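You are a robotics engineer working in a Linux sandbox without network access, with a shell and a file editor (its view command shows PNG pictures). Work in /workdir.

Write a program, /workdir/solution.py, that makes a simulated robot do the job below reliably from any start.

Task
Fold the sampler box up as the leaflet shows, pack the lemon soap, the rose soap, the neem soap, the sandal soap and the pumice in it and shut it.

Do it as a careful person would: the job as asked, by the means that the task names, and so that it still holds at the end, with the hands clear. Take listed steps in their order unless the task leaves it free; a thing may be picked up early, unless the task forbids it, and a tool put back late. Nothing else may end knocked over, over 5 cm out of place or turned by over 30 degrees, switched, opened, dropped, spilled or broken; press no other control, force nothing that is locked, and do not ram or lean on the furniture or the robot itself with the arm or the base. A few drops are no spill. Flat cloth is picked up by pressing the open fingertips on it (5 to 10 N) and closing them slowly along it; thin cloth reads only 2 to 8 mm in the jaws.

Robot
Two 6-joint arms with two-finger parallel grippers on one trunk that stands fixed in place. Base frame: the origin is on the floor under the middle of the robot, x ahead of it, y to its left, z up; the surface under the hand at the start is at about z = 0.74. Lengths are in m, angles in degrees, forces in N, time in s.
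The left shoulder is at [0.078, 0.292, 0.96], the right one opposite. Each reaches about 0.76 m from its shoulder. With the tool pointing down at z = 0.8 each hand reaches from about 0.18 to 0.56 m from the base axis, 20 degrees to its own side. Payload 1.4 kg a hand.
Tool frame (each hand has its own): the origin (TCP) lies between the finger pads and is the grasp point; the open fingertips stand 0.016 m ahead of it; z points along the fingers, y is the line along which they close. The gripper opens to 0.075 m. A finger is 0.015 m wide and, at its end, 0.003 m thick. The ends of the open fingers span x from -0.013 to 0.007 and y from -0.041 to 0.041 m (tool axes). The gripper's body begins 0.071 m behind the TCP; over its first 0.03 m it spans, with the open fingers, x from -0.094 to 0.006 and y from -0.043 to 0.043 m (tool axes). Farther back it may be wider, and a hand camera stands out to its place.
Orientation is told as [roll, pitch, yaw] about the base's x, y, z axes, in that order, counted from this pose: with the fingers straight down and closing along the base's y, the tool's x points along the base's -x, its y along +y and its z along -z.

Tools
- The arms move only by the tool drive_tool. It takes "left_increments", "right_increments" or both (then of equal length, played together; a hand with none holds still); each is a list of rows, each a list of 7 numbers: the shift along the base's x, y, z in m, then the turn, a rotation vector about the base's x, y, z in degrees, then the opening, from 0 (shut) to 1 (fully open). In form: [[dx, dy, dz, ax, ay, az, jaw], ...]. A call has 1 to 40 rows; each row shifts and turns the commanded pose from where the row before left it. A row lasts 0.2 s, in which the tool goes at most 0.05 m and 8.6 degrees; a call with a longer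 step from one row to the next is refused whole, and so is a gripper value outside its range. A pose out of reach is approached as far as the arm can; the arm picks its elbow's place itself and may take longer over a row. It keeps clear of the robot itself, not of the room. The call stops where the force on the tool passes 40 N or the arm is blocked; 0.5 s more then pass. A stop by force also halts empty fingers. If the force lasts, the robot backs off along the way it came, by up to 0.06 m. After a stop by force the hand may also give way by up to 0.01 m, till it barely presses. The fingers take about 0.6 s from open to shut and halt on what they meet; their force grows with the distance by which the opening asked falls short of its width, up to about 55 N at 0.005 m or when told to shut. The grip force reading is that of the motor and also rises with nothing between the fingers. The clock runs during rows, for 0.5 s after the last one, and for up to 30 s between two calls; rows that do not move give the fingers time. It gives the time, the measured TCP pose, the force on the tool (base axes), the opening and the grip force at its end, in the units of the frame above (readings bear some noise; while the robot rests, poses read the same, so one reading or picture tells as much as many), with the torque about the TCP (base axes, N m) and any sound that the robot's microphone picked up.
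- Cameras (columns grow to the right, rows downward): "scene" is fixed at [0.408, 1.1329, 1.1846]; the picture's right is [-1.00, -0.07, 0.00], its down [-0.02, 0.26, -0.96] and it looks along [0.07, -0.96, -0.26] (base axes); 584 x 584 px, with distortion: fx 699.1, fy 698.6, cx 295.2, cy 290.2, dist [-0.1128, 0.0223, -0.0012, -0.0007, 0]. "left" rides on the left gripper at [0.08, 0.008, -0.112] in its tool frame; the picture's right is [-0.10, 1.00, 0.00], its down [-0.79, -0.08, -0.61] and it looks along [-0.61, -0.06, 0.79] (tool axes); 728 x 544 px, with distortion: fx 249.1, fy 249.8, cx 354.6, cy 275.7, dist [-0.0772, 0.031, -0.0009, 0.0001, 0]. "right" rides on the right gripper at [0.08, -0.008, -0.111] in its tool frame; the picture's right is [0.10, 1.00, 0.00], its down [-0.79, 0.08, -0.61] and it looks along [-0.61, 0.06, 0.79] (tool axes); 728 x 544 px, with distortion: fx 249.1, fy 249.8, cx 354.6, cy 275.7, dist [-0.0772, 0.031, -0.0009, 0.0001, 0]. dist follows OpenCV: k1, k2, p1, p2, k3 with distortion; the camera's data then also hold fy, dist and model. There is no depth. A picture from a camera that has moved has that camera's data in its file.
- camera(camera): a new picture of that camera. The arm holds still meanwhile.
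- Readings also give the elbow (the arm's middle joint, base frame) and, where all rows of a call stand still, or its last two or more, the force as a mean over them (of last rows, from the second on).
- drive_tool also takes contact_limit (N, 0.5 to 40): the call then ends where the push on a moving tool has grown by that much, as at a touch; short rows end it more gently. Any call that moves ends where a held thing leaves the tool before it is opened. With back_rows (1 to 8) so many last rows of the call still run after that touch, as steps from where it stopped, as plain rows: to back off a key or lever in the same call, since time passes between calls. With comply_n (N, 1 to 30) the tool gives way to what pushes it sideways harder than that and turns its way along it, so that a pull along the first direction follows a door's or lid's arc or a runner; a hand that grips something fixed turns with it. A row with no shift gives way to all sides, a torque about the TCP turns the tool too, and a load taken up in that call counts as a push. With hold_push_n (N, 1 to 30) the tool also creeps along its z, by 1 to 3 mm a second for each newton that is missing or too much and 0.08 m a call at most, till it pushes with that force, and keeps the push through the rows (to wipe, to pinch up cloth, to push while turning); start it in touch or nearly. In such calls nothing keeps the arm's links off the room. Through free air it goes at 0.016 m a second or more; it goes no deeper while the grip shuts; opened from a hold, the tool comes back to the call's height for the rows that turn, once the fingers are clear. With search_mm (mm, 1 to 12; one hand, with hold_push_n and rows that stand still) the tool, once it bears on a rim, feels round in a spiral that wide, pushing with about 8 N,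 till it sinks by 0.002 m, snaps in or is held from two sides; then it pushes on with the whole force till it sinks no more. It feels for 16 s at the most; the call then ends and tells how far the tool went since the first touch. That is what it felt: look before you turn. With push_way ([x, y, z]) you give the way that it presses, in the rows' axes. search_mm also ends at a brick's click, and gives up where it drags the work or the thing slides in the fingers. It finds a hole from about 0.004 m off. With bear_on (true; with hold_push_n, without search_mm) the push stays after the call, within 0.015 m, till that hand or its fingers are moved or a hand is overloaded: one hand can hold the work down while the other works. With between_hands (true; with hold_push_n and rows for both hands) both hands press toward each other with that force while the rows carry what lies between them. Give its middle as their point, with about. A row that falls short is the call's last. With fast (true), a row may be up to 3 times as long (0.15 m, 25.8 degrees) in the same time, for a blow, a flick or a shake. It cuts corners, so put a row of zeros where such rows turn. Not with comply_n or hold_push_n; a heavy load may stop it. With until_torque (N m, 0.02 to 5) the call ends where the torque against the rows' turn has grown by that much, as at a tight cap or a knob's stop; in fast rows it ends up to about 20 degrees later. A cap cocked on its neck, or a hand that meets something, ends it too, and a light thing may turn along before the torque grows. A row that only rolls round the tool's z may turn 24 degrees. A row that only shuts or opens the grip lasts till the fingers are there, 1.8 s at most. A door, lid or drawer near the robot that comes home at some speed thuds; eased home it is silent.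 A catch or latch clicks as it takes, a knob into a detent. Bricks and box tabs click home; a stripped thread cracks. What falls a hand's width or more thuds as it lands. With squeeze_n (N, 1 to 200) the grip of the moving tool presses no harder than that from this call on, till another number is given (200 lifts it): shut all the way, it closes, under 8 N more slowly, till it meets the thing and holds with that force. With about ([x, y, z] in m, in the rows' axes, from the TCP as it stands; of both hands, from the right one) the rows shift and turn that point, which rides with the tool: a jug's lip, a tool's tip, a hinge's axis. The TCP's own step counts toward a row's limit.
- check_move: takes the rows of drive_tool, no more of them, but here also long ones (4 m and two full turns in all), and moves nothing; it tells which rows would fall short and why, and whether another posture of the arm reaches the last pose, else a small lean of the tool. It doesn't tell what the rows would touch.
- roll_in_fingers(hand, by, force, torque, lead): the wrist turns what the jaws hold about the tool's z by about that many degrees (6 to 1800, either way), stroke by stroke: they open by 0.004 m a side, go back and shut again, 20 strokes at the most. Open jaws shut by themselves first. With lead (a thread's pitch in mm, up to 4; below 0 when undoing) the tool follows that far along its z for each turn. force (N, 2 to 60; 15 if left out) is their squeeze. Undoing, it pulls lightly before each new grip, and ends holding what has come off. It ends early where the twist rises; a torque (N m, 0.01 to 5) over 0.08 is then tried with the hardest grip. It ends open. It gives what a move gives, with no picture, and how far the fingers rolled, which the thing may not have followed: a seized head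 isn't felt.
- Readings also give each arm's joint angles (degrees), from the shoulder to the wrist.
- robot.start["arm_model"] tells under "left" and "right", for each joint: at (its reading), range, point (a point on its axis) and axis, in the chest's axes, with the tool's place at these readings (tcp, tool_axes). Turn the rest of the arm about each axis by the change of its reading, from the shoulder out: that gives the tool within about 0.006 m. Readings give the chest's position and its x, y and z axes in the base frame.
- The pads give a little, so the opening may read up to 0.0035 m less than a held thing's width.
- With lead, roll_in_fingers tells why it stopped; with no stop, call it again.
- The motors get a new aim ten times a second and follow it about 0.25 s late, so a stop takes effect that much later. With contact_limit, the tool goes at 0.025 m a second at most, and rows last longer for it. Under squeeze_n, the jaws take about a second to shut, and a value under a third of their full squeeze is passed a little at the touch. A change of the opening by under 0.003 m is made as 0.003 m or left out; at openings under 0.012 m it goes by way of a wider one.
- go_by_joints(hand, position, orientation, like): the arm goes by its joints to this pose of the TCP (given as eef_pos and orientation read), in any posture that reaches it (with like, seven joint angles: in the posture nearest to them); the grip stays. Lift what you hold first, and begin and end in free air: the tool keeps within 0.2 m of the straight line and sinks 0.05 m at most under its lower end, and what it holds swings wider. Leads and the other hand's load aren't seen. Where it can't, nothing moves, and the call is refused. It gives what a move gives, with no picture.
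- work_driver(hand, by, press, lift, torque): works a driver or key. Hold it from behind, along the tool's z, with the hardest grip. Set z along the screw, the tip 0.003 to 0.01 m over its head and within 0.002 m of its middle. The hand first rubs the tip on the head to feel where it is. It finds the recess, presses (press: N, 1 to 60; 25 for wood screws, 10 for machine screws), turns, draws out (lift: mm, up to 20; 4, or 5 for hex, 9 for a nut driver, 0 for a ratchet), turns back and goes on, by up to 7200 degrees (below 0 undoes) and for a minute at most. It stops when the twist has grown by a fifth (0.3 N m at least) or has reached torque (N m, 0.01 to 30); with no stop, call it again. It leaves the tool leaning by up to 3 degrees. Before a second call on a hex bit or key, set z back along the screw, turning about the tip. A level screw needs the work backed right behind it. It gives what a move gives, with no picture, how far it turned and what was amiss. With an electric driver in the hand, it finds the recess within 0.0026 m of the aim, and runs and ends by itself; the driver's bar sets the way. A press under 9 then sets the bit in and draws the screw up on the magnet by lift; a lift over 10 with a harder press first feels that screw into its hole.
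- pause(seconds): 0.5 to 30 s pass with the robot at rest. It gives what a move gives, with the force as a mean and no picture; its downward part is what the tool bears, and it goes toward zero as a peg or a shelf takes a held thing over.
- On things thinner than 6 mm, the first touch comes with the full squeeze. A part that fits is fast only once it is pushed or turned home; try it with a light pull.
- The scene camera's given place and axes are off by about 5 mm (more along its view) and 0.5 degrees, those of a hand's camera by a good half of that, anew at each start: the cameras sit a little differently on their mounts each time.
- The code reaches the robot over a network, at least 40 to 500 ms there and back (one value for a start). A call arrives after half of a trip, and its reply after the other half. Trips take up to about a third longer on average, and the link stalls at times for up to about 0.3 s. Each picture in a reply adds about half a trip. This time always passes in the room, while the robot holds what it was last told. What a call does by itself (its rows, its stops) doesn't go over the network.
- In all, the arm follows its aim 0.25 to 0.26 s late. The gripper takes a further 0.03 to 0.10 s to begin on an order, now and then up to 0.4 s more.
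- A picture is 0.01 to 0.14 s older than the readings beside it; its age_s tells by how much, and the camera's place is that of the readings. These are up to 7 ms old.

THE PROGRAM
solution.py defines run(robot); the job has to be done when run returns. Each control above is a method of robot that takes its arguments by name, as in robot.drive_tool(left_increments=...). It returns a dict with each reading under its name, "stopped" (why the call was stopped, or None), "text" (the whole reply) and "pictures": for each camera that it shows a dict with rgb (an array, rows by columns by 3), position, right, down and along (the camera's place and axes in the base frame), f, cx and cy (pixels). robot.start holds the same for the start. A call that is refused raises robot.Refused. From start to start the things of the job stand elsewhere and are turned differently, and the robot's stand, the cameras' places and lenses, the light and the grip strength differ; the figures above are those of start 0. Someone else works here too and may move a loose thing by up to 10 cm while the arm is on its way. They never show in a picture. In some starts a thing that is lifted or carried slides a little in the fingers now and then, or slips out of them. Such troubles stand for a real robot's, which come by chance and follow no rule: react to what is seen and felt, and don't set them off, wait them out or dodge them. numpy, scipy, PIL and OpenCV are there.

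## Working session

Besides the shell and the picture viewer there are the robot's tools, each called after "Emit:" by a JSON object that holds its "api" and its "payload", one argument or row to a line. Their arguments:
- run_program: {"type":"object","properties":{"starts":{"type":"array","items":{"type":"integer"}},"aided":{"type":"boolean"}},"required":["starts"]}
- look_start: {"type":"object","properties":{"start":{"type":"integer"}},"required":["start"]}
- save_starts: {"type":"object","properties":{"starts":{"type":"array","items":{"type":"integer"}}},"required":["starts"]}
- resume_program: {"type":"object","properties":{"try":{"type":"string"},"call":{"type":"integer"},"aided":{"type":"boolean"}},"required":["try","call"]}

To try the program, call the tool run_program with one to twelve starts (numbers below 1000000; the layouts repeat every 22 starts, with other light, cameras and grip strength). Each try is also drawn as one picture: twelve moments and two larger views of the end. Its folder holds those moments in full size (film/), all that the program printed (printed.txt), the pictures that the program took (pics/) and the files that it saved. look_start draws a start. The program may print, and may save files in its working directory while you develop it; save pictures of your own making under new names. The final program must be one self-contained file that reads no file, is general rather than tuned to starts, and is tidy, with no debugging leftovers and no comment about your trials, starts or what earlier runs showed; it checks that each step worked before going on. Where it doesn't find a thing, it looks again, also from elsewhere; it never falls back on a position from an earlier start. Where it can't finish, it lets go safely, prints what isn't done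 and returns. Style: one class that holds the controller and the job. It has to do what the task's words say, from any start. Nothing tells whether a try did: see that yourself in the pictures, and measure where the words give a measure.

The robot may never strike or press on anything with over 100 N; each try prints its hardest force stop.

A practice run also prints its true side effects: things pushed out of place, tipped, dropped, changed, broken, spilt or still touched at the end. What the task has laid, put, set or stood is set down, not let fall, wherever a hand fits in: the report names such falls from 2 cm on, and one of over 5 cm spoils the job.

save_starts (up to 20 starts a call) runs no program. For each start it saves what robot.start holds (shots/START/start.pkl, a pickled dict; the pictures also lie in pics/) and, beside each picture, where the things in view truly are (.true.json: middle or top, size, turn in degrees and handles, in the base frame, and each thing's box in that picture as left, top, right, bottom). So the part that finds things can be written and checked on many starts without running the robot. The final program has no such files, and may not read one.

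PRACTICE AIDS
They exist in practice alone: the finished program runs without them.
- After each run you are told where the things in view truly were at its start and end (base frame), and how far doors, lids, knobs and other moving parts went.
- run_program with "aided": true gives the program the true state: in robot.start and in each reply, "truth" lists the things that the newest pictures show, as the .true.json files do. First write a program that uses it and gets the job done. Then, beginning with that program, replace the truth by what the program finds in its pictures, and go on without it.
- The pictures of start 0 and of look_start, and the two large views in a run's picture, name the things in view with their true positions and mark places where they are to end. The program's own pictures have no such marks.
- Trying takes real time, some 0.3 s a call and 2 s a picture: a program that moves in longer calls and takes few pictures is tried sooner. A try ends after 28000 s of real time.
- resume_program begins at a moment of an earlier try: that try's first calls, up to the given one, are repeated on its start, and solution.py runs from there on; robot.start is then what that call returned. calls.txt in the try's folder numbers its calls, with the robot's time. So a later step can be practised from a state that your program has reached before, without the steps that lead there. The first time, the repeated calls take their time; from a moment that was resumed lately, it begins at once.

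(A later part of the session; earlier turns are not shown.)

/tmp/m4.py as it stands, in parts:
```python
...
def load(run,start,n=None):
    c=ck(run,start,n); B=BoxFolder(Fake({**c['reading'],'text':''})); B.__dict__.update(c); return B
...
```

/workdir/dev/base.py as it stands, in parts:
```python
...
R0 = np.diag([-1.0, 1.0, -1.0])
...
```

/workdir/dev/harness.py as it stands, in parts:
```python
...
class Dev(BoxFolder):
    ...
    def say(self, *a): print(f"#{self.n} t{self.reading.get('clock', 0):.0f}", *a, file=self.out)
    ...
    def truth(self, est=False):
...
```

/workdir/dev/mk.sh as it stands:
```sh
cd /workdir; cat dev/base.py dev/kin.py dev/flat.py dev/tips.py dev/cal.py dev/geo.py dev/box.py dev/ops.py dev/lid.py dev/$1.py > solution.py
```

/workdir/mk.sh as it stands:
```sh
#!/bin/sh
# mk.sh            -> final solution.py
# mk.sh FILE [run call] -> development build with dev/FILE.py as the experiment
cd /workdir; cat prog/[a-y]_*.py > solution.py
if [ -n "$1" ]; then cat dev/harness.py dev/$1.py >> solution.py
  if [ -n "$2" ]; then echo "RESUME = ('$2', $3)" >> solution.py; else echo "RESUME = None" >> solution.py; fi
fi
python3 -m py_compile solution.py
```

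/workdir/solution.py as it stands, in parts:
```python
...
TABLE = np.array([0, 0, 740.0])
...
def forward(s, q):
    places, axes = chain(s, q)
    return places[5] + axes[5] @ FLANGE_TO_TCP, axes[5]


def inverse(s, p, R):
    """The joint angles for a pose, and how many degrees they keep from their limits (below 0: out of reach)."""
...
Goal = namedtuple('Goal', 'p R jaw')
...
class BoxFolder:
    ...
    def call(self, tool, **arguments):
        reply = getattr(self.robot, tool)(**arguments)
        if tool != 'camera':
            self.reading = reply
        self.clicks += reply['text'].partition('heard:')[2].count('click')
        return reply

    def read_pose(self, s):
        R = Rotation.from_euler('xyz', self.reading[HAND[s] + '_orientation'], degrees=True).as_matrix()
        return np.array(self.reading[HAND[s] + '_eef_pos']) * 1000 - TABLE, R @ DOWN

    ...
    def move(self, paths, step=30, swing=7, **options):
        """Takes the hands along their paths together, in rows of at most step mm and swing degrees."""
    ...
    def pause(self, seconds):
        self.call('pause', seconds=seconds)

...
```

```bash
cd /workdir && sed -n 60,128p prog/e_table.py; sed -n 255,342p prog/e_table.py; sed -n 384,392p prog/e_table.py
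```

```text
        solids += [vec(last, y, 0) + BLANK, cuboid((first - 140, last + 120), (y - 150, y + 150), (0,))]
        return distance_to(footprint(solids))

    def in_the_way(self, y):
        area = self.off_work_area(y)
        return [name for name, soap in self.soaps.items()
                if lookup(area, soap_corners(soap)).min() < (10, 3, 3, 0)[min(3, self.laid_aside[name])]]

    def trouble_at(self, y):
        """How awkward it would be to fold the box at this y."""
        x, far_out = self.stage_x('walls', y), self.stage_x('front', y)
        flank = np.array([vec(x + u, y + s * 150, 0) for u in range(-110, 240, 10) for s in SIDES])
        cramped = max(0, y + 150 - self.left_edge) + max(0, 15 - lookup(self.clutter, flank).min())
        stretched = max(0, abs(y) - 70 + 1.5 * (x - 358)) + 0.3 * max(0, 35 - abs(y))
        trouble, area = 10 * cramped + 4 * max(0, 398 - far_out) + stretched, self.off_work_area(y)
        for name in self.in_the_way(y):
            spot, cost = self.free_spot(name, 1 if self.soaps[name].place[1] > y else -1, area)
            area = np.minimum(area, np.linalg.norm(GRID - spot, axis=2) - 25)
            trouble += 20 + 0.15 * cost
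        return trouble

    def drag_blank(self):
        """Slides the flat blank toward its place under a fingertip of each hand, and turns it by up to 55 degrees."""
        def carried(way):
            return [on((self.axes.T @ (origin - self.origin), self.axes.T @ R), way)._replace(axes=way.axes)
                    for origin, R in poses]

        place, heading = (self.stage_x('walls', self.work_y), self.work_y), wrap(self.state[5])
        share = min(1, 55 / max(abs(heading), 1))
        stroke = share * math.hypot(np.linalg.norm(self.slid(*place, 1, 0)[0] - self.origin), 3 * heading)
        # The blank trails the soft wrists, so they go too far and come back.
        poses = [self.slid(*place, t * (1 + 18 / stroke), t * (1 + 48 / stroke)) for t in np.linspace(0, share, 9)]
        poses.append(self.slid(*place, share, share))
        across, obstacles, paths = poses[4][1].T @ EY, self.things()[len(PANELS):], {}
        for s in SIDES:
            postures = [self.axes.T @ upright(s * lean, -pitch) for lean in (20, 30, 40) for pitch in (0, 15, 28)]
            options = [carried(Way(s * 100 * across + 3 * EZ, R, 0, lowest_tip(R))) for R in postures]
            paths[s] = max(options, key=lambda path: min(5, *(self.ease(s, way, obstacles) for way in path[::8])))
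        self.park(-1)
        for s in SIDES:
            self.approach(s, shifted(paths[s][0], z=70))
        self.move({s: [shifted(path[0], z=9)] for s, path in paths.items()})
        self.move({s: [path[0]._replace(push=-9 * EZ)] for s, path in paths.items()}, step=3)
        self.move({s: [way._replace(push=-9 * EZ) for way in path[1:]] for s, path in paths.items()}, step=12)
        self.move({s: [path[-1], shifted(path[-1], z=70)] for s, path in paths.items()})
        self.state[:2], self.state[5] = poses[-1][0][:2], heading * (1 - share)
        self.doubt(10, 5)
        self.reframe()

    def place_blank(self):
        """Brings the blank to where its side walls are folded."""
        for _ in range(8):
            s = max(SIDES, key=lambda s: self.angle('side', s) - 15 * s * self.far)
            off = np.r_[self.origin[:2] - (self.stage_x('walls', self.work_y), self.work_y), wrap(self.state[5])]
            if (np.abs(off) < ((10, 15, 5) if self.folded(('side', s), 55) else (15, 22, 9))).all():
                return
            if self.folded(('side', s), 55):
                self.grip_side(s, 'walls', 0, 13)
                self.unpinch(s)
            else:
                self.drag_blank()
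            if not (self.look(s) or self.look(0)):
                self.find_box()
        raise RuntimeError('the box does not slide to its place')

    # ------------------------------------------------------------ the soaps

    def radial(self, s, place, pitch, roll=0):
        """Tool axes that point away from a hand's shoulder, over a place of the table."""
        """The nearest spot for a soap that a hand reaches well, clear of an area and of all else; and its cost."""
        others = distance_to(footprint(self.things(but=name)))
        room = np.min([self.clutter - 45, 3 * (self.on_table() - 36), others - 50, area - 38, GRID[..., 0] - 255], 0)
        reach = np.linalg.norm(GRID[..., :2] - (60, s * 300), axis=2)
        cost = np.linalg.norm(GRID - self.soaps[name].place, axis=2) + 4 * np.maximum(0, reach - 410)
        cost += 40 * np.maximum(0, -room) - 2 * np.minimum(room, 12) + 4 * np.maximum(0, 220 - reach)
        return GRID[np.unravel_index(cost.argmin(), cost.shape)], cost.min()

    def shift_soap(self, name, area):
        """Lays a soap out of an area, where it is easy to take by its sides and by its ends."""
        def handy(yaw):
            ways = [self.at_soap(grip._replace(by_ends=True), spot, yaw + by) for by in (0, 90, -90)]
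            as_held, *crosswise = (self.ease(grip.s, way, obstacles) for way in ways)
            return min(2, as_held), min(5, as_held, max(crosswise))

        soap = self.soaps[name]
        grip = max(self.grips(name), key=lambda grip: grip.ease - 0.05 * grip.pitch + 0.01 * grip.s * soap.place[1])
        if grip.ease < -1:
            return self.slide_soap(name, area)
        spot, obstacles = self.free_spot(name, grip.s, area)[0] + (0, 0, soap.place[2]), self.things(but=name)
        yaw = max(grip.s * vec(0, -30, -90, 30, -45, -60, 45), key=handy)
        if self.pick(grip):
            self.put(grip, self.at_soap(grip, spot, yaw))
            self.laid_aside[name] += 1

    def drag_soap(self, s, way, ahead, length, force):
        """Presses the shut fingertips on a soap's top at a way point, and draws it along."""
        end = shifted(way, *(length * ahead))
        self.rise(s, 0, 0)
        self.move({s: [backed(way, 40), shifted(way, z=14)]})
        self.move({s: [shifted(way, *(by * ahead))._replace(push=force * (pull * ahead - EZ))
                       for by, pull in ((0, 0), (min(5, length), 0.43), (length, 0.43))] + [end]}, step=8)
        self.move({s: [shifted(end, z=20), backed(end, 75)._replace(jaw=75)]})

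    def slide_soap(self, name, area):
        """Slides a soap that can't be taken where it lies, under a fingertip, toward where it can."""
        def on_top(s, pitch, roll):
            R = self.radial(s, self.soaps[name].place, pitch, roll)
            return self.way_to(self.soaps[name].place * (1, 1, 2), R, 0, lowest_tip(R))

        def merit(posture):
            ease = min(self.ease(posture[0], backed(on_top(*posture), by), obstacles) for by in (0, 75))
            return min(4, ease) + 0.001 * posture[0] * self.soaps[name].place[1] - 0.03 * abs(posture[1])

        obstacles = self.things(but=name)
        postures = [posture for posture in product(SIDES, (20, -20, 30, 38, 44, 50, 56), (0, 60, -60, 90, -90))
                    if merit(posture) > -5]
        if not postures:
            raise RuntimeError(f'the {name} is out of reach')
        posture = max(postures, key=lambda posture: merit(posture) - 2 * self.missed[name, posture])
        self.missed[name, posture] += 1
        s, self.missed[name, 1], self.missed[name, -1] = posture[0], 0, 0
        self.park(-s, self.soaps[name].place)
        self.travel(s, backed(on_top(*posture), 75)._replace(jaw=75))
        if self.spot(s, name):
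            stroke = self.axes.T @ (self.free_spot(name, s, area)[0] - self.soaps[name].place * (1, 1, 0))
            self.drag_soap(s, on_top(*posture), unit(stroke), np.clip(np.linalg.norm(stroke) + 10, 40, 90), 7)
            self.laid_aside[name] += 1
            self.missed[name, posture] = 0
        place = self.soaps[name].place
        for near in [near for near, soap in self.soaps.items() if np.linalg.norm(soap.place - place) < 150]:
            if near not in self.packed and not self.spot(s, near):
                del self.soaps[near]

    def find_soaps(self):
        for name in SOAPS:
            if name not in self.soaps:
                self.seek(name)

    def ill_placed(self):
        """The soaps that lie where the box is to be folded, or where they would be hard to take once it stands."""
        box = box_solids(np.r_[self.stage_x('lid', self.work_y), self.work_y, 0, 0, 0, 0, OPEN_BOX])
        names = self.in_the_way(self.work_y) or [
            name for name in self.soaps if self.tackled[name] < 5
            and not any(grip.ease > 2 and grip.pitch < 35 for grip in self.grips(name, box))]
        return sorted(names, key=lambda name: self.soaps[name].place[0])

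    def clear_way(self):
        self.find_soaps()
        for name in self.ill_placed()[:1]:
            self.tackled[name] += 1
            self.shift_soap(name, self.off_work_area(self.work_y))

    def jutting(self):
        """The packed soaps that lie where a wing or the flap will come down."""
        return [name for name in self.packed if self.nudged[name] < 3
                and (np.abs(self.soaps[name].corners[:, 1]).max() > 67 or self.soaps[name].corners[:, 0].min() < -51)]

                self.put(grip, in_slot(grip, slot), True)
        elif loose:
            name = max(grips).name if grips else loose[0]
            beside_box, off_beam = distance_to(footprint(box)) - 25, GRID[..., 0] - 295
            elsewhere = np.linalg.norm(GRID - self.soaps[name].place, axis=2)
            self.shift_soap(name, np.min([beside_box, off_beam, elsewhere], 0))
```

```bash
cd /workdir && cat prog/f_tray.py prog/g_lid.py
```

```text
    # ------------------------------------------------------------ the tray

    def hold_down(self, s, u, v, lean=30):
        """Presses the card to the table with a shut hand. Gives its goal as a function of the side force to bear."""
        way = Way(vec(max(u, self.near_edge + 12 - self.origin[0]), s * v, 2), sideways(s, lean), 0, vec(4, 0, 16))
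        self.park(-s)
        self.approach(s, shifted(way, z=80))
        self.move({s: [shifted(way, z=18), shifted(way, z=2)]})
        spot = self.aim(s, way)

        def brace(force=0, down=20):
            return self.pushing(s, spot, (0, force, -down), way.point)

        self.move({s: [brace(-2 * s)]}, step=5)
        self.doubt(1.5, 1)
        return brace

    def unhold(self, s, brace):
        goal = brace(down=0)
        self.move({s: [goal]}, step=6)
        self.move({s: [goal._replace(p=goal.p - 95 * goal.R[:, 2])]})
        self.doubt(4, 3)

    def raise_side(self, s):
        """Pries a side wall up by its edge, folds it far over and lets it spring back to upright."""
        def at(v, z, lean=0, inward=0, up=0):
            return Way(vec(45, s * v, z), upright(s * lean), 0, vec(-2, -s * 2.5, 16), (0, -s * inward, up))

        def edge(a, lean, inward=0, up=0, below=0, r=49):
            c, n = cs(a)
            return at(81.5 + r * c + 1.5 * n, 1.5 + r * n - 1.5 * c - below, lean, inward, up)

        def face(a, force=0):
            return edge(a, 20, force * cs(a)[1], force * cs(a)[0], r=38)

        def by_pad(way):
            return Way(way.place - 75 * EX, upright(s * 4), 75, vec(-2, s * 37.5, 16), way.push)

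        self.place_blank()
        brace, start = self.hold_down(-s, -30, 28, 35), self.angle('side', s)
        self.approach(s, by_pad(at(140, 35)) if start < 7 else at(141, 35 + 49 * cs(start)[1]))
        self.expect(('side', s), 90, 32)
        for end in SIDES:
            self.expect(('ear', s, end), -15, 14)
        if start < 7:
            self.move({s: [by_pad(at(136, 20)), by_pad(at(136, 5))]})
            self.move({s: [by_pad(at(*row)) for row in ((134, -1), (130.5, -1, 0, 2, -7), (130.5, -1, 0, 13, -7))],
                       -s: [brace(), brace(), brace(9 * s)]}, step=3)
            self.move({s: [by_pad(edge(a, 0, 13)) for a in (4, 12, 20, 26, 32)]}, step=1.3)
            away = [by_pad(way) for way in (edge(30, 0, 2), at(130, 20), at(139, 18), at(141, 35))]
            self.move({s: away + [at(141, 35, 10)], -s: [brace()]}, step=8)
        self.move({s: [at(138, 1.5 + 30 * cs(max(0, start - 8))[1], 10)]}, step=10)
        if start < 40:
            self.move({s: [edge(max(7, start), 10, 3, 0, 5)], -s: [brace()]}, step=4)
            path = [edge(a, 10, 8, 1, 5) for a in (10, 20, 30, 40) if a > start]
            self.move({s: path, -s: [brace(6 * s)]}, step=2.5)
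            if s * (path[-1].place - self.tip(s, path[-1].point))[1] > 14:
                self.expect(('side', s), 5, 8)
                raise RuntimeError('the finger slid off the edge')
        over = [(50, 10, 6, 0, 5), (60, 10, 5, 0, 6), (75, 10, 4, 0, 8), (85, 15, 4, 0, 11)]
        over = [edge(*row) for row in over if row[0] > start - 12] + [face(a, 4) for a in (100, 112, 124, 136)]
        self.move({s: over, -s: [brace(3 * s)]}, step=6)
        self.move({s: [face(a, 8) for a in (144, 152, 161)]}, step=3)
        self.pause(8)
        self.move({s: [face(a) for a in (140, 120, 100, 80, 60)] + [at(115, 75, 10)]}, step=15)
        self.unhold(-s, brace)
        self.inspect(s)

    def fold_ear(self, s, end):
        """Sweeps an ear round with one finger, then folds it far over between the fingers and lets it spring back."""
        def sweep(a):
            c, n = cs(a)
            along, outward = vec(end * c, -s * n, 0), vec(end * n, s * c, 0)
            low = np.clip((75 - a) / 45, 0, 1) * (end > 0)
            radius, jaw, force = (38 + 7 * low, 1.8 * a - 80, 2.5) if end > 0 else (33, 0.75 * a + 11, 4.3)
            R, jaw = upright(s * 25 * low, pitch * np.clip(a / 75, 0, 1)), np.clip(jaw, 0, min(58, 132 - 0.7 * a))
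            finger = finger_points(jaw, [-s]) @ R.T
            height = 33 - 19 * low - finger[0, 2]
            touch = foremost(finger[finger[:, 2] + height < 50], -outward)
            place = vec(end * 61, s * 81.5, 0) + radius * along + 1.5 * outward - touch
            return Way(vec(*place[:2], height), R, jaw, TIP, -force * np.clip(0.4 + a / 137, 0, 1) * outward)

        def fork(deep, jaw, force=0):
            place = vec(end * (corner - deep), s * (wall - jaw / 2), 33)
            return Way(place, upright(0, pitch), jaw, TIP, (-end * force, 0, 0))

        corner, wall, pitch = (74, 79.5, -13) if end < 0 else (66, 82, 0)
        self.place_blank()
        brace, start = self.hold_down(-s, *((140, 60) if end < 0 else (-95, 45))), self.angle('ear', s, end)
        path = [sweep(a) for a in range(-60, 121, 15) if a > min(start, 95) - 30]
        self.approach(s, shifted(path[0], 0, s * 10, 72 - path[0].place[2]))
        self.expect(('ear', s, end), 90, 45)
        self.expect(('side', s), 90, 5)
        self.move({s: [shifted(path[0])]})
        self.move({s: path}, step=5)
        self.move({s: [fork(26, 33.6, 3), fork(30, 28.7, 3)]}, step=5)
        deep = corner - end * self.tip(s, TIP)[0]
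        self.move({s: [fork(30, 4 + 0.53 * np.clip(deep, 20, 42), 3)]}, step=5)
        self.pause(6)
        self.move({s: [fork(28, 28), fork(20, 38), fork(14, 50)]}, step=12)
        self.rise(s, 45)
        self.unhold(-s, brace)
        self.inspect(s)

    def grip_side(self, s, stage, u, pitch):
        """Takes the box by a side wall to its place for a stage. Gives the hand's way for tipping it forward."""
        way = Way(vec(u, s * 81.5, 23), upright(0, pitch), 34)
        self.park(-s)
        self.approach(s, shifted(way, z=62))
        self.move({s: [way]})
        self.pinch(s, way)
        self.state[:2], self.state[5] = (self.stage_x(stage, self.work_y), self.work_y), 0
        self.doubt(2, 1)
        self.reframe()
        self.move({s: [way._replace(jaw=0)]}, step=12, swing=4)
        return lambda a, down: on((FRONT_EDGE - Ry(-a) @ FRONT_EDGE, Ry(-a)), way)._replace(jaw=0, push=-down * EZ)

    def pinch(self, s, way):
        self.move({s: [way._replace(jaw=0)]}, squeeze_n=200)
        if not 1.2 < self.width(s) < 6:
            raise RuntimeError('the fingers missed the card')

    def unpinch(self, s, jaw=32):
        """Opens the fingers where they are and draws them back."""
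        goal = Goal(*self.read_pose(s), jaw)
        self.move({s: [goal, goal, goal._replace(p=goal.p - 55 * goal.R[:, 2])]}, squeeze_n=200)

    def crease_front(self):
        """Tips the tray over the front crease, so that the front wall comes back with it and stands off the table."""
        s = -self.far
        tipping = self.grip_side(s, 'front', 0, 17)
        self.expect('front', 24, 12)
        self.move({s: [tipping(a, 5) for a in range(5, 46, 5)]}, step=8)
        self.pause(4)
        self.move({s: [tipping(a, 3) for a in range(40, -1, -5)] + [tipping(0, 10)]}, step=8)
        self.unpinch(s)
        self.doubt(8, 3, 1.5)
        self.inspect(-s)

    def roll_front(self, s):
        """Raises the front wall and rolls its top and the inner wall over the ears, in between the fingers."""
        def outside(a, b, c, r):
            ways = [vec(-cs(t)[0], 0, cs(t)[1]) for t in (a, a + b, a + b + c, a + b + c - 90)]
            return vec(-64.5, s * 42, 1.5) + vec(49.1, 6.6, r, 1.5) @ ways, -ways[3]

        def finger(place, jaw=0, push=None, pitch=0):
            return Way(place, sideways(s, 23, pitch), abs(jaw), vec(3, s * jaw / 2, 16), push)

        def lifting(a, force=2.5):
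            place, inward = outside(a, 0, 0, 45.8)
            place = np.maximum(place - (4.7, 0, 13), (-999, -999, 2))
            return finger(place, 0, force * inward, -np.clip((a - 30) / 2, 0, 10))

        def backing(a, jaw=74):
            place, inward = outside(a, 0, 0, np.interp(a, (50, 90), (-22, -16)))
            return finger(place, -jaw, 4 * inward, -28)

        def rolling(b, c, pitch, jaw=None, force=4, a=90):
            place, inward = outside(a, max(b, 0.75 * bend), max(c, 0.25 * bend), 33)
            place = place - 2.5 * EX * (b + c < 85)
            return finger(place, (place[0] + 67.5) / cs(pitch)[0] if jaw is None else jaw, force * inward, pitch)

        front, bend = min(self.angle('front'), 55), min(100, self.angle('top') + self.angle('inner'))
        angles, curled = (front - 7, *np.linspace(front, 60, 4), 70, 80), bend > 62
        if curled:
            path = [backing(a) for a in (front - 22, *angles, 90)] + [backing(90, 44)]
        else:
            path = [lifting(a) if bend < 20 else rolling(0, 5, -20, 0, 2, a) for a in angles]
            path.append(rolling(0, 0, -20, 0, 3))
        self.approach(s, backed(path[0], 75) if curled else shifted(path[0], -4, 0, 110 - path[0].place[2]))
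        for fold, angle, sigma in (('front', 55, 20), ('top', 45, 20), ('inner', 35, 28)):
            self.expect(fold, angle, sigma)
        self.move({s: [shifted(path[0])]})
        self.move({s: path[1:]}, step=6)
        rows = (15, 5, -24, 0), (28, 9, -28, 30), (40, 12, -28, 62), (55, 17, -28, 62), (65, 20, -28), (80, 25, -22)
        self.move({s: [rolling(*row) for row in rows[5 * curled:]]}, step=4, swing=4)
        self.move({s: [rolling(85, 40, -12, None, 5), rolling(85, 55, 0, None, 0)]}, step=4, swing=4)

    def lock_front(self):
        """One hand pinches the inner wall to the front wall, and the other presses it down till its tabs click home."""
        def jaws(u, z, jaw, down=0):
            return Way(vec(u, s * 42, z), sideways(s, 23), jaw, vec(3, 0, 16), (0, 0, -down))

        s = self.far
        top = Way(vec(-60, -s * 58, 53), upright(-s * 29, 5), 0, vec(-2, -s * 2.5, 16))
        tipping = self.grip_side(-s, 'front', 11, 12)
        self.move({-s: [tipping(0, 15)]}, step=8)
        self.doubt(2, 1)
        self.roll_front(s)
        self.move({s: [jaws(-54, 20, 31), jaws(-54, 11, 31)]}, step=6)
        self.clicks = 0
        for squeeze in (15, 30, 200):
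            self.move({s: [jaws(-58, 11, 0)]}, squeeze_n=squeeze)
        # Tabs that stick on the base are freed by a lift.
        for lift in (2, 6, 10):
            if self.width(s) > 12.5:
                self.move({s: [jaws(-58, 14, 0, -lift)]}, step=2)
        if not 6.5 < self.width(s) < 12.5:
            raise RuntimeError('the inner wall has not come down')
        self.move({s: [jaws(-60, 10, 0, 8)]}, step=2)
        for fold, angle, sigma in (('front', 90, 1), ('top', 72, 4), ('inner', 108, 4)):
            self.expect(fold, angle, sigma)
        self.unpinch(-s)
        self.doubt(2, 1)
        self.approach(-s, backed(top, 60))
        self.move({-s: [backed(top, 20), shifted(top, z=6)]}, step=15)
        pushes = (10, 0, 200), (18, 0, 8), (18, 12.5, 200), (27, 0, 8), (27, 12.5, 200), (10, 0, 15)
        for force, jaw, squeeze in pushes:
            if self.clicks < 2:
                self.move({-s: [top._replace(push=-force * EZ)]}, step=2)
                self.move({s: [jaws(-60, 10, jaw, 5)]}, squeeze_n=squeeze)
        self.locked = self.clicks > 0
        for fold, home in (('front', 90), ('top', 81), ('inner', 99)):
            self.expect(fold, *((home, 1.5) if self.locked else (60, 18)))
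        for fold in [fold for fold in FOLDS if self.locked and fold[0] in ('side', 'ear')]:
            self.expect(fold, 90, 1.5)
        self.move({-s: [top, backed(top, 80)], s: [jaws(-60, 10, 0)]}, squeeze_n=200)
        self.move({s: [jaws(-60, 10, 30), jaws(-60, 10, 30), jaws(-60, 90, 30)]})
        self.doubt(5, 2)
        self.inspect(s)
    # ------------------------------------------------------------ the lid

    def lid(self):
        """The lid's crease and axes, in the box's axes, as they are estimated."""
        k = FOLDS.index('lid')
        R, origin = [a[k] for a in panel_frames(self.state)]
        return self.axes.T @ (origin + R @ PANELS[k].crease - self.origin), self.axes.T @ R

    def wing_in(self, s):
        return self.folded(('wing', s), 88)

    def lid_down(self, least):
        return self.sure('back') and self.folded('lid', least - self.angle('back'))

    def expect_lid(self, back, lid, sigma, tipped=0):
        """The tray and the lid have been put this way."""
        self.state[:3] = self.origin + self.axes @ (FRONT_EDGE - Ry(-tipped) @ FRONT_EDGE)
        self.doubt(4, 2, 1.5)
        self.state[2], self.state[4] = (FRONT_EDGE - Ry(-tipped) @ FRONT_EDGE)[2], -tipped
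        self.expect('back', back, sigma)
        self.expect('lid', lid, sigma)

    def take_lid(self, s):
        """Tips the tray so that this hand can pinch the lid, and stands the lid upright."""
        back, lid = self.angle('back'), self.angle('lid')
        by_flap, tipped = self.angle('wing', s) > 15, np.clip(90 - back - lid, 0, 45)
        tipping = self.grip_side(-s, 'lid', 0, 17)
        self.move({-s: [tipping(a, 3) for a in np.linspace(0, tipped, 5)]})
        self.expect_lid(back, lid, 3, tipped)

        def grip(frame, jaw=0, out=0, **more):
            if by_flap:
                return flap_grip(s, frame, self.angle('flap'), jaw, out)
            return wing_grip(s, frame, 0, jaw, out - 32, 52, 55, **more)

        self.approach(s, grip(self.lid(), 60, 85, upright_by=20, under=10))
        self.move({s: [grip(self.lid(), 60, upright_by=20, under=10)]})
        back, lid, tipped = self.angle('back'), self.angle('lid'), -self.state[4]
        self.expect('back', 50, 20)
        self.expect('lid', 20, 10)
        pinched, raised = max(back, 20 - lid), max(back, 48 - lid)
        if pinched > back:
            self.move({s: [grip(lid_frame((back + pinched) / 2, lid, tipped), 25, upright_by=10)]})
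        self.pinch(s, grip(lid_frame(pinched, lid, tipped)))
        self.move({s: [grip(lid_frame(b, lid, tipped)) for b in np.linspace(pinched, raised, 4)]}, step=12)
        self.unpinch(-s)
        self.travel(-s, Way(vec(-20, -s * 200, 150), sideways(-s, 45, -10), 45))
        # While the back wall leans over the tray, its own crease bends rather than the lid's.
        creasing = (min(90, 114 - tipped), 10, tipped), (90, 10, min(24, tipped)), (90, 10, 0), (90, 32, 0)
        path = [(raised, lid, tipped), *([(62, 28, 0)] if by_flap else creasing)]
        self.move({s: [grip(lid_frame(*row)) for leg in zip(path, path[1:]) for row in np.linspace(*leg, 4)[1:]]})
        if not by_flap:
            self.pause(3)
            self.move({s: [grip(lid_frame(80, 32)), grip(lid_frame(62, 28))]}, step=15)
        self.expect_lid(59, 30, 3)

    def fold_wing(self, s):
        """Turns a wing in between the fingers, then presses it flat to the lid and lets it spring back to upright."""
        start = self.angle('wing', s)
        if start < 45:
            self.approach(s, wing_grip(s, self.lid(), start, 45, 60))
            frame = self.lid()
            self.expect(('wing', s), 60, 25)
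            self.move({s: [wing_grip(s, frame, start, 45)]})
            self.pinch(s, wing_grip(s, frame, start))
            self.move({s: [wing_grip(s, frame, a) for a in np.linspace(start, 105, 9)]})
            self.pause(3)
            self.move({s: [wing_grip(s, frame, 85), wing_grip(s, frame, 62)]}, swing=4)
            self.move({s: [wing_grip(s, frame, *row) for row in ((62, 30), (62, 30), (62, 30, 45), (30, 30, 70))]})
            self.expect_lid(self.angle('back'), self.angle('lid'), 3)

        def finger(v, n, jaw, force=(0, 0)):
            R = Ry(90) @ sideways(s, 60)
            return on(frame, Way(vec(62, s * v, n), R, jaw, vec(-5, np.sign(R[2, 1]) * jaw / 2, 16),
                                 vec(0, s * force[0], force[1])))

        def face(a, jaw=55, force=0, over=0):
            c, n = cs(a)
            return finger(77 + 28 * c + 1.5 * n, 28 * n + (over - 1.5) * c, jaw, (-force * n, force * c))

        frame = self.lid()
        self.approach(s, finger(135, 22, 55))
        frame = self.lid()
        self.expect(('wing', s), 101, 20)
        self.move({s: [finger(99, 22, 55)]})
        self.move({s: [face(62, 55, 2, 6), face(75, 55, 2, 8), face(90, 55, 2), face(105, 55, 3), face(120, 50, 3),
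                       finger(55, 22, 42, (-3, 0)), finger(49, 19, 35, (-2, 0))]}, step=6)
        self.move({s: [finger(49, 13, 21), finger(49, 4, 0)]}, step=4, squeeze_n=200)
        self.pause(4)
        pressed = 4 < self.width(s) < 11
        self.move({s: [finger(52, 11, 16), finger(57, 17, 31), face(125, 45)]}, step=4)
        self.move({s: [face(a, 50) for a in (115, 105, 95, 85)]}, step=3)
        self.move({s: [finger(100, 28, 55), finger(140, 28, 55)]})
        self.expect(('wing', s), *((101, 3) if pressed else (60, 20)))
        self.expect_lid(self.angle('back'), self.angle('lid'), 3)
        self.look(s)

    def hand_over(self, s):
        """This hand takes the lid by its flap, and the other lets go."""
        self.approach(s, flap_grip(s, self.lid(), 0, 40, 65))
        frame = self.lid()
        self.move({s: [flap_grip(s, frame, 0, 40)]})
        self.pinch(s, flap_grip(s, frame))
        self.move({-s: [wing_grip(-s, frame, 0, jaw, out, 52, 55) for jaw, out in ((30, -32), (30, -32), (30, 55))]})
        self.expect_lid(self.angle('back'), self.angle('lid'), 3)

    def fold_flap(self, s):
        """Turns the flap in between the fingers while the other hand backs the lid, and lets the lid lean back."""
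        def frame(t):
            return lid_frame(back + (38 - back) * t, lid + (22 - lid) * t)

        def backing(t, force=0, up=34, v=55, off=1.5):
            R = Ry(90) @ sideways(-s, 57)
            return on(frame(t), Way(vec(up, -s * v, -off), R, 55, vec(-5, -np.sign(R[2, 1]) * 27.5, 16), force * EZ))

        back, lid, start = self.angle('back'), self.angle('lid'), self.angle('flap')
        self.travel(-s, backing(0, 0, 45, 135, 8))
        self.move({-s: [backing(0, 0, 40, 110, 8), backing(0, off=8)]})
        self.expect('flap', 57, 20)
        steps = np.linspace(0, 1, 9)[1:]
        self.move({s: [flap_grip(s, frame(t), start + (104 - start) * t) for t in steps],
                   -s: [backing(t, 1.2) for t in steps]})
        self.pause(3)
        self.move({s: [flap_grip(s, frame(1), 85), flap_grip(s, frame(1), 64)], -s: [backing(1)]}, swing=4)
        self.move({s: [flap_grip(s, frame(1), 64, 30, out) for out in (0, 0, 60)]})
        self.move({-s: [backing(1, off=8), backing(1, 0, 55, 135, 8)]})
        self.expect_lid(38, 20, 6)

    def fold_lid(self):
        """Stands the back wall up, then folds the wings and the flap in; one hand holds the lid all the while."""
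        near, far = -self.far, self.far
        if self.wing_in(near):
            self.take_lid(near)
        else:
            self.take_lid(far)
            self.repeat(lambda: self.wing_in(near), lambda: self.fold_wing(near))
            self.hand_over(near)
        self.repeat(lambda: self.wing_in(far), lambda: self.fold_wing(far))
        self.fold_flap(near)
        for s in SIDES:
            self.expect(('wing', s), 100, 7)
        self.inspect(far)

    def shut_lid(self):
        """One hand brings the lid over by its flap and steers that inside; the other holds the lid, then the box."""
        s, tips = self.far, finger_points(0, length=0)

        def pushing(R, place, normal, force, off):
            lead = foremost(tips @ R.T, normal) * (1, 0, 1)
            return Way(place - (1.5 + off) * normal - lead, R, 0, TIP, force * normal)

        def on_flap(back, lid, flap, force=0, off=0):
            crease, L = lid_frame(back, lid)
            F, r = L @ Ry(-flap), np.interp(back + lid, (60, 110), (27, 17))
            return pushing(sideways(s, 45, -12), crease + L @ (119.2, s * 12, 0) + r * F[:, 0], F[:, 2], force, off)

        def on_lid(back, lid, force=0, off=0):
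            crease, L = lid_frame(back, lid)
            return pushing(sideways(-s, 58, -3), crease + L @ (92, -s * 50, 0), L[:, 2], force, off)

        def fork(lid, flap, inward=0, down=0, up=0, front=None):
            crease, L = lid_frame(89, lid)
            rear = crease + L @ (78, 0, -1.5)
            front = crease + L @ (119.2 * EX + Ry(-flap) @ (27, 0, -1.5)) if front is None else vec(front, 0, 55)
            span = rear - front
            R = sideways(s, 45, -math.degrees(math.atan2(span[2], span[0])))
            return Way((front + rear) / 2 + (0, s * 25, up), R, min(75, np.linalg.norm(span)), vec(4, 0, 16),
                       (inward, 0, -down))

        def stop(u, z=38, force=0):
            return Way(vec(u, s * 15, z), sideways(-s, 42, 18), 0, TIP, (-force, 0, 0))

        def angles():
            return vec(self.angle('back'), self.angle('lid'), self.angle('flap'))

        self.park(-s)
        self.approach(s, shifted(on_flap(*angles(), off=12), 0, s * 100, 20))
        end = np.maximum(angles() + (0, 0, 8), (74, 42, 0))
        self.move({s: [on_flap(*angles(), off=10)]})
        rows = np.linspace(angles(), end, 9)
        self.move({s: [on_flap(*row, min(1, 0.35 * i)) for i, row in enumerate(rows)]}, step=12)
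        self.expect_lid(*end[:2], 10)
        self.expect('flap', end[2], 4)
        self.approach(-s, shifted(on_lid(*end[:2], off=12), 20, -s * 100, 0))
        back, lid, flap = angles()
        if back + lid < 100:
            raise RuntimeError('the lid has slipped from the finger')
        # A stiff lid crease is bent from above, by the flap: a push on the lid would slide the box.
        if back - lid > 50:
            self.servo({s: [on_flap(*row, flap, 1.5) for row in np.linspace((back, lid), (89, 55), 6)[1:]]}, step=8)
            back, lid = 89, 55
        taken = min(back + 3, 89), lid + 4
        self.move({-s: [on_lid(back, lid, off=30), on_lid(back, lid, off=12), on_lid(back, lid, 0.3)]}, step=20)
        self.move({-s: [on_lid(*taken, 1)], s: [on_flap(back, lid, flap, off=14)]}, step=5)
        self.servo({-s: [on_lid(*row, 1.2) for row in np.linspace(taken, (89, 61), 4)]}, step=8)
        self.expect_lid(88, 60, 10)
        self.expect('flap', end[2] - 8, 4)
        self.approach(s, fork(63, 56, up=35))
        if angles()[:2].sum() < 135:
            raise RuntimeError('the lid has slipped from the finger')
        self.move({s: [fork(63, 56, up=8)]})
        self.move({s: [fork(63, 56, -0.5, 1)]}, step=4)
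        self.move({-s: [on_lid(89, 61, off=12), stop(100, 85), stop(88)]})
        self.move({-s: [stop(72, force=0.5)]}, step=6)
        self.expect('lid', 88, 18)
        self.expect('back', 88, 10)
        self.expect('flap', 85, 15)
        self.servo({s: [fork(63, 68, 0.2, 1), fork(64, 80, 1, 1), fork(64, 96, 2, 1), fork(65, 112, 3.2, 1)],
                    -s: [stop(71, force=force) for force in (0.8, 1.4, 2.3, 3.3)]}, step=4)
        self.move({s: [fork(69, 112, 3.2, 1.5), fork(73, 110, 3.2, 1.5), fork(78, 0, 3.2, 3, front=-52)],
                   -s: [stop(71, force=3.3)]}, step=3)
        self.move({s: [fork(80, 0, 1.5, 3.5, front=-58), fork(82, 0, 0, 3.5, front=-63)],
                   -s: [stop(71, force=1.5)]}, step=1.5)
        self.move({s: [fork(86, 0, 0, 3, front=-69), fork(90, 0, 0, 4, front=-73)]}, step=3)
        self.pause(4)
        self.move({-s: [stop(74), stop(90)]}, step=5)
        self.move({s: [fork(90, 0, front=-74), fork(90, 0, up=15, front=-74)]}, step=3)
        self.rise(s, 70)
        self.rise(-s, 90)
        self.doubt(5, 3)
        self.inspect(s)
```

```bash
cd /workdir && cat runs/113_start154/pics/407_left.json | head -c 600; echo; cat > dev/x8.py <<'E'
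import json
def experiment(D):
    def cam(n):
        j=json.load(open(f'/workdir/runs/113_start154/pics/{n}_left.json')); return np.array(j['position'])*1000-TABLE, np.array([j['right'],j['down'],j['along']]).T
    e0,A0=cam(405); e1,A1=cam(407); p0,R0=D.read_pose(1)
    R1=A1@A0.T@R0; p1=e1+A1@A0.T@(p0-e0)
    D.say('from',p0.round(),'to',p1.round(),R1.round(2).tolist(), 'right', D.read_pose(-1)[0].round())
    D.call('camera',camera='left'); D.call('camera',camera='scene'); D.say('truth',D.truth(),D.T)
    D.pause(4); D.call('camera',camera='scene'); D.say('truth',D.truth())
    a,b=inverse(1,p0,R0)[0],inverse(1,p1,R1)[0]
    D.goal[1]=Goal(p0,R0,75)
    for q in np.linspace(a,b,11)[1:]:
        D.move({1:[Goal(*forward(1,q),75)]},step=48,swing=8.4); D.call('camera',camera='scene'); D.call('camera',camera='left'); D.say(D.read_pose(1)[0].round(),'truth',D.truth())
E
sh mk.sh x8; sed -n 781,815p solution.py
```

```text
{"position": [0.4983, 0.1057, 0.839], "right": [-0.682, 0.7264, 0.0859], "down": [0.2307, 0.1021, 0.9676], "along": [0.6941, 0.6796, -0.2372], "f": 249.1, "cx": 354.6, "cy": 275.7, "fy": 249.8, "dist": [-0.0772, 0.031, -0.0009, 0.0001, 0], "model": "radial", "age_s": 0.024}
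    """Keeps one joint estimate of the box's pose and folds and of the arms' and cameras' errors, and works by it."""

    def __init__(self, robot):
        self.robot, self.reading = robot, robot.start
        self.mishaps = RuntimeError, ValueError, KeyError, robot.Refused
        self.goal = {s: Goal(*self.read_pose(s), min(75, self.width(s))) for s in SIDES}
        self.state = np.r_[400, np.zeros(59)]
        self.spread = np.diag(np.r_[np.ones(6), np.full(14, 0.5), 5, 5, 5, 0.5, 0.5, 0.5, np.ones(34)] ** 2)
        self.visited = {s: SimpleNamespace(q=[], columns=[], whiten=None) for s in SIDES}
        self.mounts, self.recent = {s: [] for s in SIDES}, []
        self.origin, self.axes = vec(400, 0, 0), np.eye(3)
        self.soaps, self.packed, self.held, self.missed = {}, {}, {}, Counter()
        self.laid_aside, self.tackled, self.nudged, self.signs = Counter(), Counter(), Counter(), []
        self.near_edge = self.left_edge = self.clutter = self.work_y = None
        self.far, self.clicks, self.locked = 1, 0, False

    # ------------------------------------------------------------ readings and estimates

    def call(self, tool, **arguments):
        reply = getattr(self.robot, tool)(**arguments)
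        if tool != 'camera':
            self.reading = reply
        self.clicks += reply['text'].partition('heard:')[2].count('click')
        return reply

    def read_pose(self, s):
        R = Rotation.from_euler('xyz', self.reading[HAND[s] + '_orientation'], degrees=True).as_matrix()
        return np.array(self.reading[HAND[s] + '_eef_pos']) * 1000 - TABLE, R @ DOWN

    def width(self, s):
        return self.reading[HAND[s] + '_gripper_width'] * 1000

    def error_map(self, s, q):
        """The matrix that gives a tool's pose error from the state, and the share of it that no picture has told."""
        M = np.zeros((6, len(self.state)))
```

Emit:
{"api": "resume_program", "payload": {
  "try": "113_start154",
  "call": 357,
  "aided": true
}}

```text
start 154: the program ran to its end; ended at 703 s after 34 calls; force stops 0; side effects: sampler lid is still touched; sampler left dust is still touched; picture: runs/114_start154/film.png
truly, at the start (base frame, m): sampler box middle [0.43, -0.001, 0.741], turned -89.0 degrees; lemon soap middle [0.334, 0.196, 0.749], turned 147.0 degrees; sampler box inside top [0.432, -0.001, 0.743], turned -89.0 degrees; rose soap middle [0.461, -0.212, 0.749], turned -100.0 degrees; neem soap middle [0.627, 0.235, 0.749], turned 140.0 degrees; sandal soap middle [0.368, -0.192, 0.749], turned -151.0 degrees; pumice middle [0.493, 0.192, 0.749], turned -55.0 degrees; sampler box right front ear middle [0.34, -0.108, 0.741], turned to -0.0 degrees (shut 90.0, open 0.0); sampler box right side middle [0.431, -0.107, 0.741], turned to -0.0 degrees (shut 90.0, open 0.0); sampler box wall top middle [0.313, -0.002, 0.741], turned to -0.0 degrees (shut 90.0, open 0.0); sampler box front wall middle [0.341,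 -0.002, 0.741], turned to -0.0 degrees (shut 90.0, open 0.0); sampler box inner wall middle [0.285, -0.002, 0.741], turned to -0.0 degrees (shut 90.0, open 0.0); sampler box right back ear middle [0.52, -0.106, 0.741], turned to 0.0 degrees (shut 90.0, open 0.0); sampler box left front ear middle [0.339, 0.104, 0.741], turned to -0.0 degrees (shut 90.0, open 0.0); sampler box back wall middle [0.519, 0.0, 0.741], turned to -0.0 degrees (shut 90.0, open 0.0); sampler box left side middle [0.429, 0.105, 0.741], turned to -0.0 degrees (shut 90.0, open 0.0)
truly, at the end (base frame, m): sampler box middle [0.493, 0.052, 0.741], turned -70.0 degrees; lemon soap middle [0.503, 0.102, 0.752], turned -160.0 degrees; neem soap middle [0.627, 0.235, 0.749], turned 140.0 degrees; sampler box left lid wing middle [0.615, 0.178, 0.803], turned to 90.2 degrees (shut 90.0, open 0.0); sampler box left back ear middle [0.533, 0.124, 0.766], turned to 89.2 degrees (shut 90.0, open 0.0); sampler box lid middle [0.647, 0.108, 0.786], turned to 9.3 degrees (shut 90.0, open 0.0); sampler box back wall middle [0.576, 0.082, 0.75], turned to 18.9 degrees (shut 90.0, open 0.0); sampler box lid flap middle [0.699, 0.126, 0.833], turned to 51.8 degrees (shut 90.0, open 0.0); sampler box left side middle [0.466, 0.129, 0.766], turned to 90.1 degrees (shut 90.0, open 0.0); sampler box right lid wing middle [0.666, 0.036, 0.803], turned to 100.6 degrees (shut 90.0, open 0.0); sampler box right back ear middle [0.569, 0.022, 0.766], turned to 89.5 degrees (shut 90.0, open 0.0); sampler box wall top middle [0.435, 0.031, 0.791], turned to 81.1 degrees (shut 90.0, open 0.0); sampler box front wall middle [0.432, 0.03, 0.766], turned to 89.5 degrees (shut 90.0, open 0.0); sampler box right side middle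 [0.521, -0.024, 0.766], turned to 90.7 degrees (shut 90.0, open 0.0); red tray middle [0.402, -0.43, 0.754], turned -90.0 degrees; bristle head middle [0.565, -0.375, 0.758], turned -90.0 degrees
truly, parts that move: sampler box right front ear turns from 90 (shut) to 0 (open) degrees: -0 at the start, -53 to 150.1 on the way, 89.6 at the end; sampler box right side turns from 90 (shut) to 0 (open) degrees: -0 at the start, -0 to 153.1 on the way, 90.7 at the end; sampler box wall top turns from 90 (shut) to 0 (open) degrees: -0 at the start, -0 to 97.6 on the way, 81.1 at the end; sampler box front wall turns from 90 (shut) to 0 (open) degrees: -0 at the start, -0 to 90.3 on the way, 89.5 at the end; sampler box inner wall turns from 90 (shut) to 0 (open) degrees: -0 at the start, -0 to 110.8 on the way, 98 at the end; sampler box right back ear turns from 90 (shut) to 0 (open) degrees: 0 at the start, -53 to 153.8 on the way, 89.5 at the end; sampler box left front ear turns from 90 (shut) to 0 (open) degrees: -0 at the start, -49.1 to 151.3 on the way, 89.6 at the end; sampler box back wall turns from 90 (shut) to 0 (open) degrees: -0 at the start, -0.7 to 90.5 on the way, 18.9 at the end
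```

```bash
cd /workdir && cut -c1-260 runs/114_start154/log.txt
```

```text
#0 t687 from [402.  31. 104.] to [593. 199.  61.] [[-0.54, -0.74, 0.41], [-0.57, 0.67, 0.48], [-0.63, 0.02, -0.78]] right [ 280. -299.  151.]
#2 t687 truth [380,-6,-2] F90 T81 I98 B43 L14 sl90 fl90 bl89 wl100 {'bl': 89.2, 'sl': 90.1, 'T': 81.1, 'wl': 100.3, 'B': 42.6, 'fl': 89.6, 'I': 98.0, 'L': 13.7, 'F': 89.5}
#3 t692  [380,-6,-2] F90 T81 I98 B43 L14 sl90 fl90 bl89 wl100 
#4 t692 truth [380,-6,-2] F90 T81 I98 B43 L14 sl90 fl90 bl89 wl100
#5 t693  l@27,43,81 w75.0 F-2,1,0 [380,-6,-2] T81 I98 B43 L14 sl90 fl90 bl89 wl100 br90 
#7 t693 [423.  42.  97.] truth [380,-6,-2] T81 I98 B43 L14 sl90 fl90 bl89 wl100 br90
#8 t694  l@50,57,75 w75.0 F-3,1,-0 [380,-6,-2] T81 B42 L13 P57 sl90 fl90 bl89 wl100 br90 
#10 t694 [445.  55.  90.] truth [380,-6,-2] T81 B42 L13 P57 sl90 fl90 bl89 wl100 br90
#11 t695  l@72,71,70 w75.0 F-3,3,-0 [380,-6,-2] B37 L11 P53 sl90 fl90 bl89 wl100 br90 wr101 
#13 t695 [466.  69.  85.] truth [380,-6,-2] B37 L11 P53 sl90 fl90 bl89 wl100 br90 wr101
#14 t696  l@92,87,65 w75.0 F-3,2,1 [380,-6,-2] B33 L10 P52 sl90 fl90 bl89 wl100 br90 wr101 
#16 t696 [486.  84.  80.] truth [380,-6,-2] B33 L10 P52 sl90 fl90 bl89 wl100 br90 wr101
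#17 t697  l@111,103,61 w75.0 F-3,2,0 [384,-4,0] B30 L10 P52 sl90 fl90 bl89 wl95 br90 wr101 
#19 t697 [505.  99.  75.] truth [384,-4,0] B30 L10 P52 sl90 fl90 bl89 wl95 br90 wr101
#20 t698  l@131,122,56 w75.0 F-4,1,0 [403,3,4] B26 L10 P52 sl90 fl90 bl89 wl93 br90 wr101 
#22 t698 [524. 117.  70.] truth [403,3,4] B26 L10 P52 sl90 fl90 bl89 wl93 br90 wr101
#23 t699  l@149,140,54 w75.0 F-2,-1,1 [423,10,8] B23 L9 P52 sl90 fl90 bl89 wl91 br90 wr101 
#25 t699 [542. 135.  67.] truth [423,10,8] B22 L9 P52 sl90 fl90 bl89 wl91 br90 wr101
#26 t700  l@167,161,52 w75.0 F-2,1,1 [446,23,12] B21 L9 P52 sl90 fl90 bl89 wl90 br90 wr101 
#28 t700 [560. 154.  64.] truth [446,23,12] B21 L9 P52 sl90 fl90 bl89 wl90 br90 wr101
#29 t701  l@183,183,50 w75.0 F-2,1,0 [470,36,16] I98 B20 L9 P52 sl90 fl90 bl89 wl90 br90 wr101 
#31 t701 [575. 176.  62.] truth [470,36,16] I98 B20 L9 P52 sl90 fl90 bl89 wl90 br90 wr101
#32 t702  l@198,206,49 w75.0 F-0,-1,0 [493,52,20] I98 B19 L9 P52 sl90 fl90 bl89 wl90 br90 wr101 
#34 t702 [591. 198.  61.] truth [493,52,20] I98 B19 L9 P52 sl90 fl90 bl89 wl90 br90 wr101
#34 t702 END [493,52,20 e-93,-52,-20.0] F90~(0) T81~(0) I98(0) B19(0) L9(0) P52(0) sl90(0) fl90(0) bl89(0) wl90(0) br90(0) wr101(0)
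```

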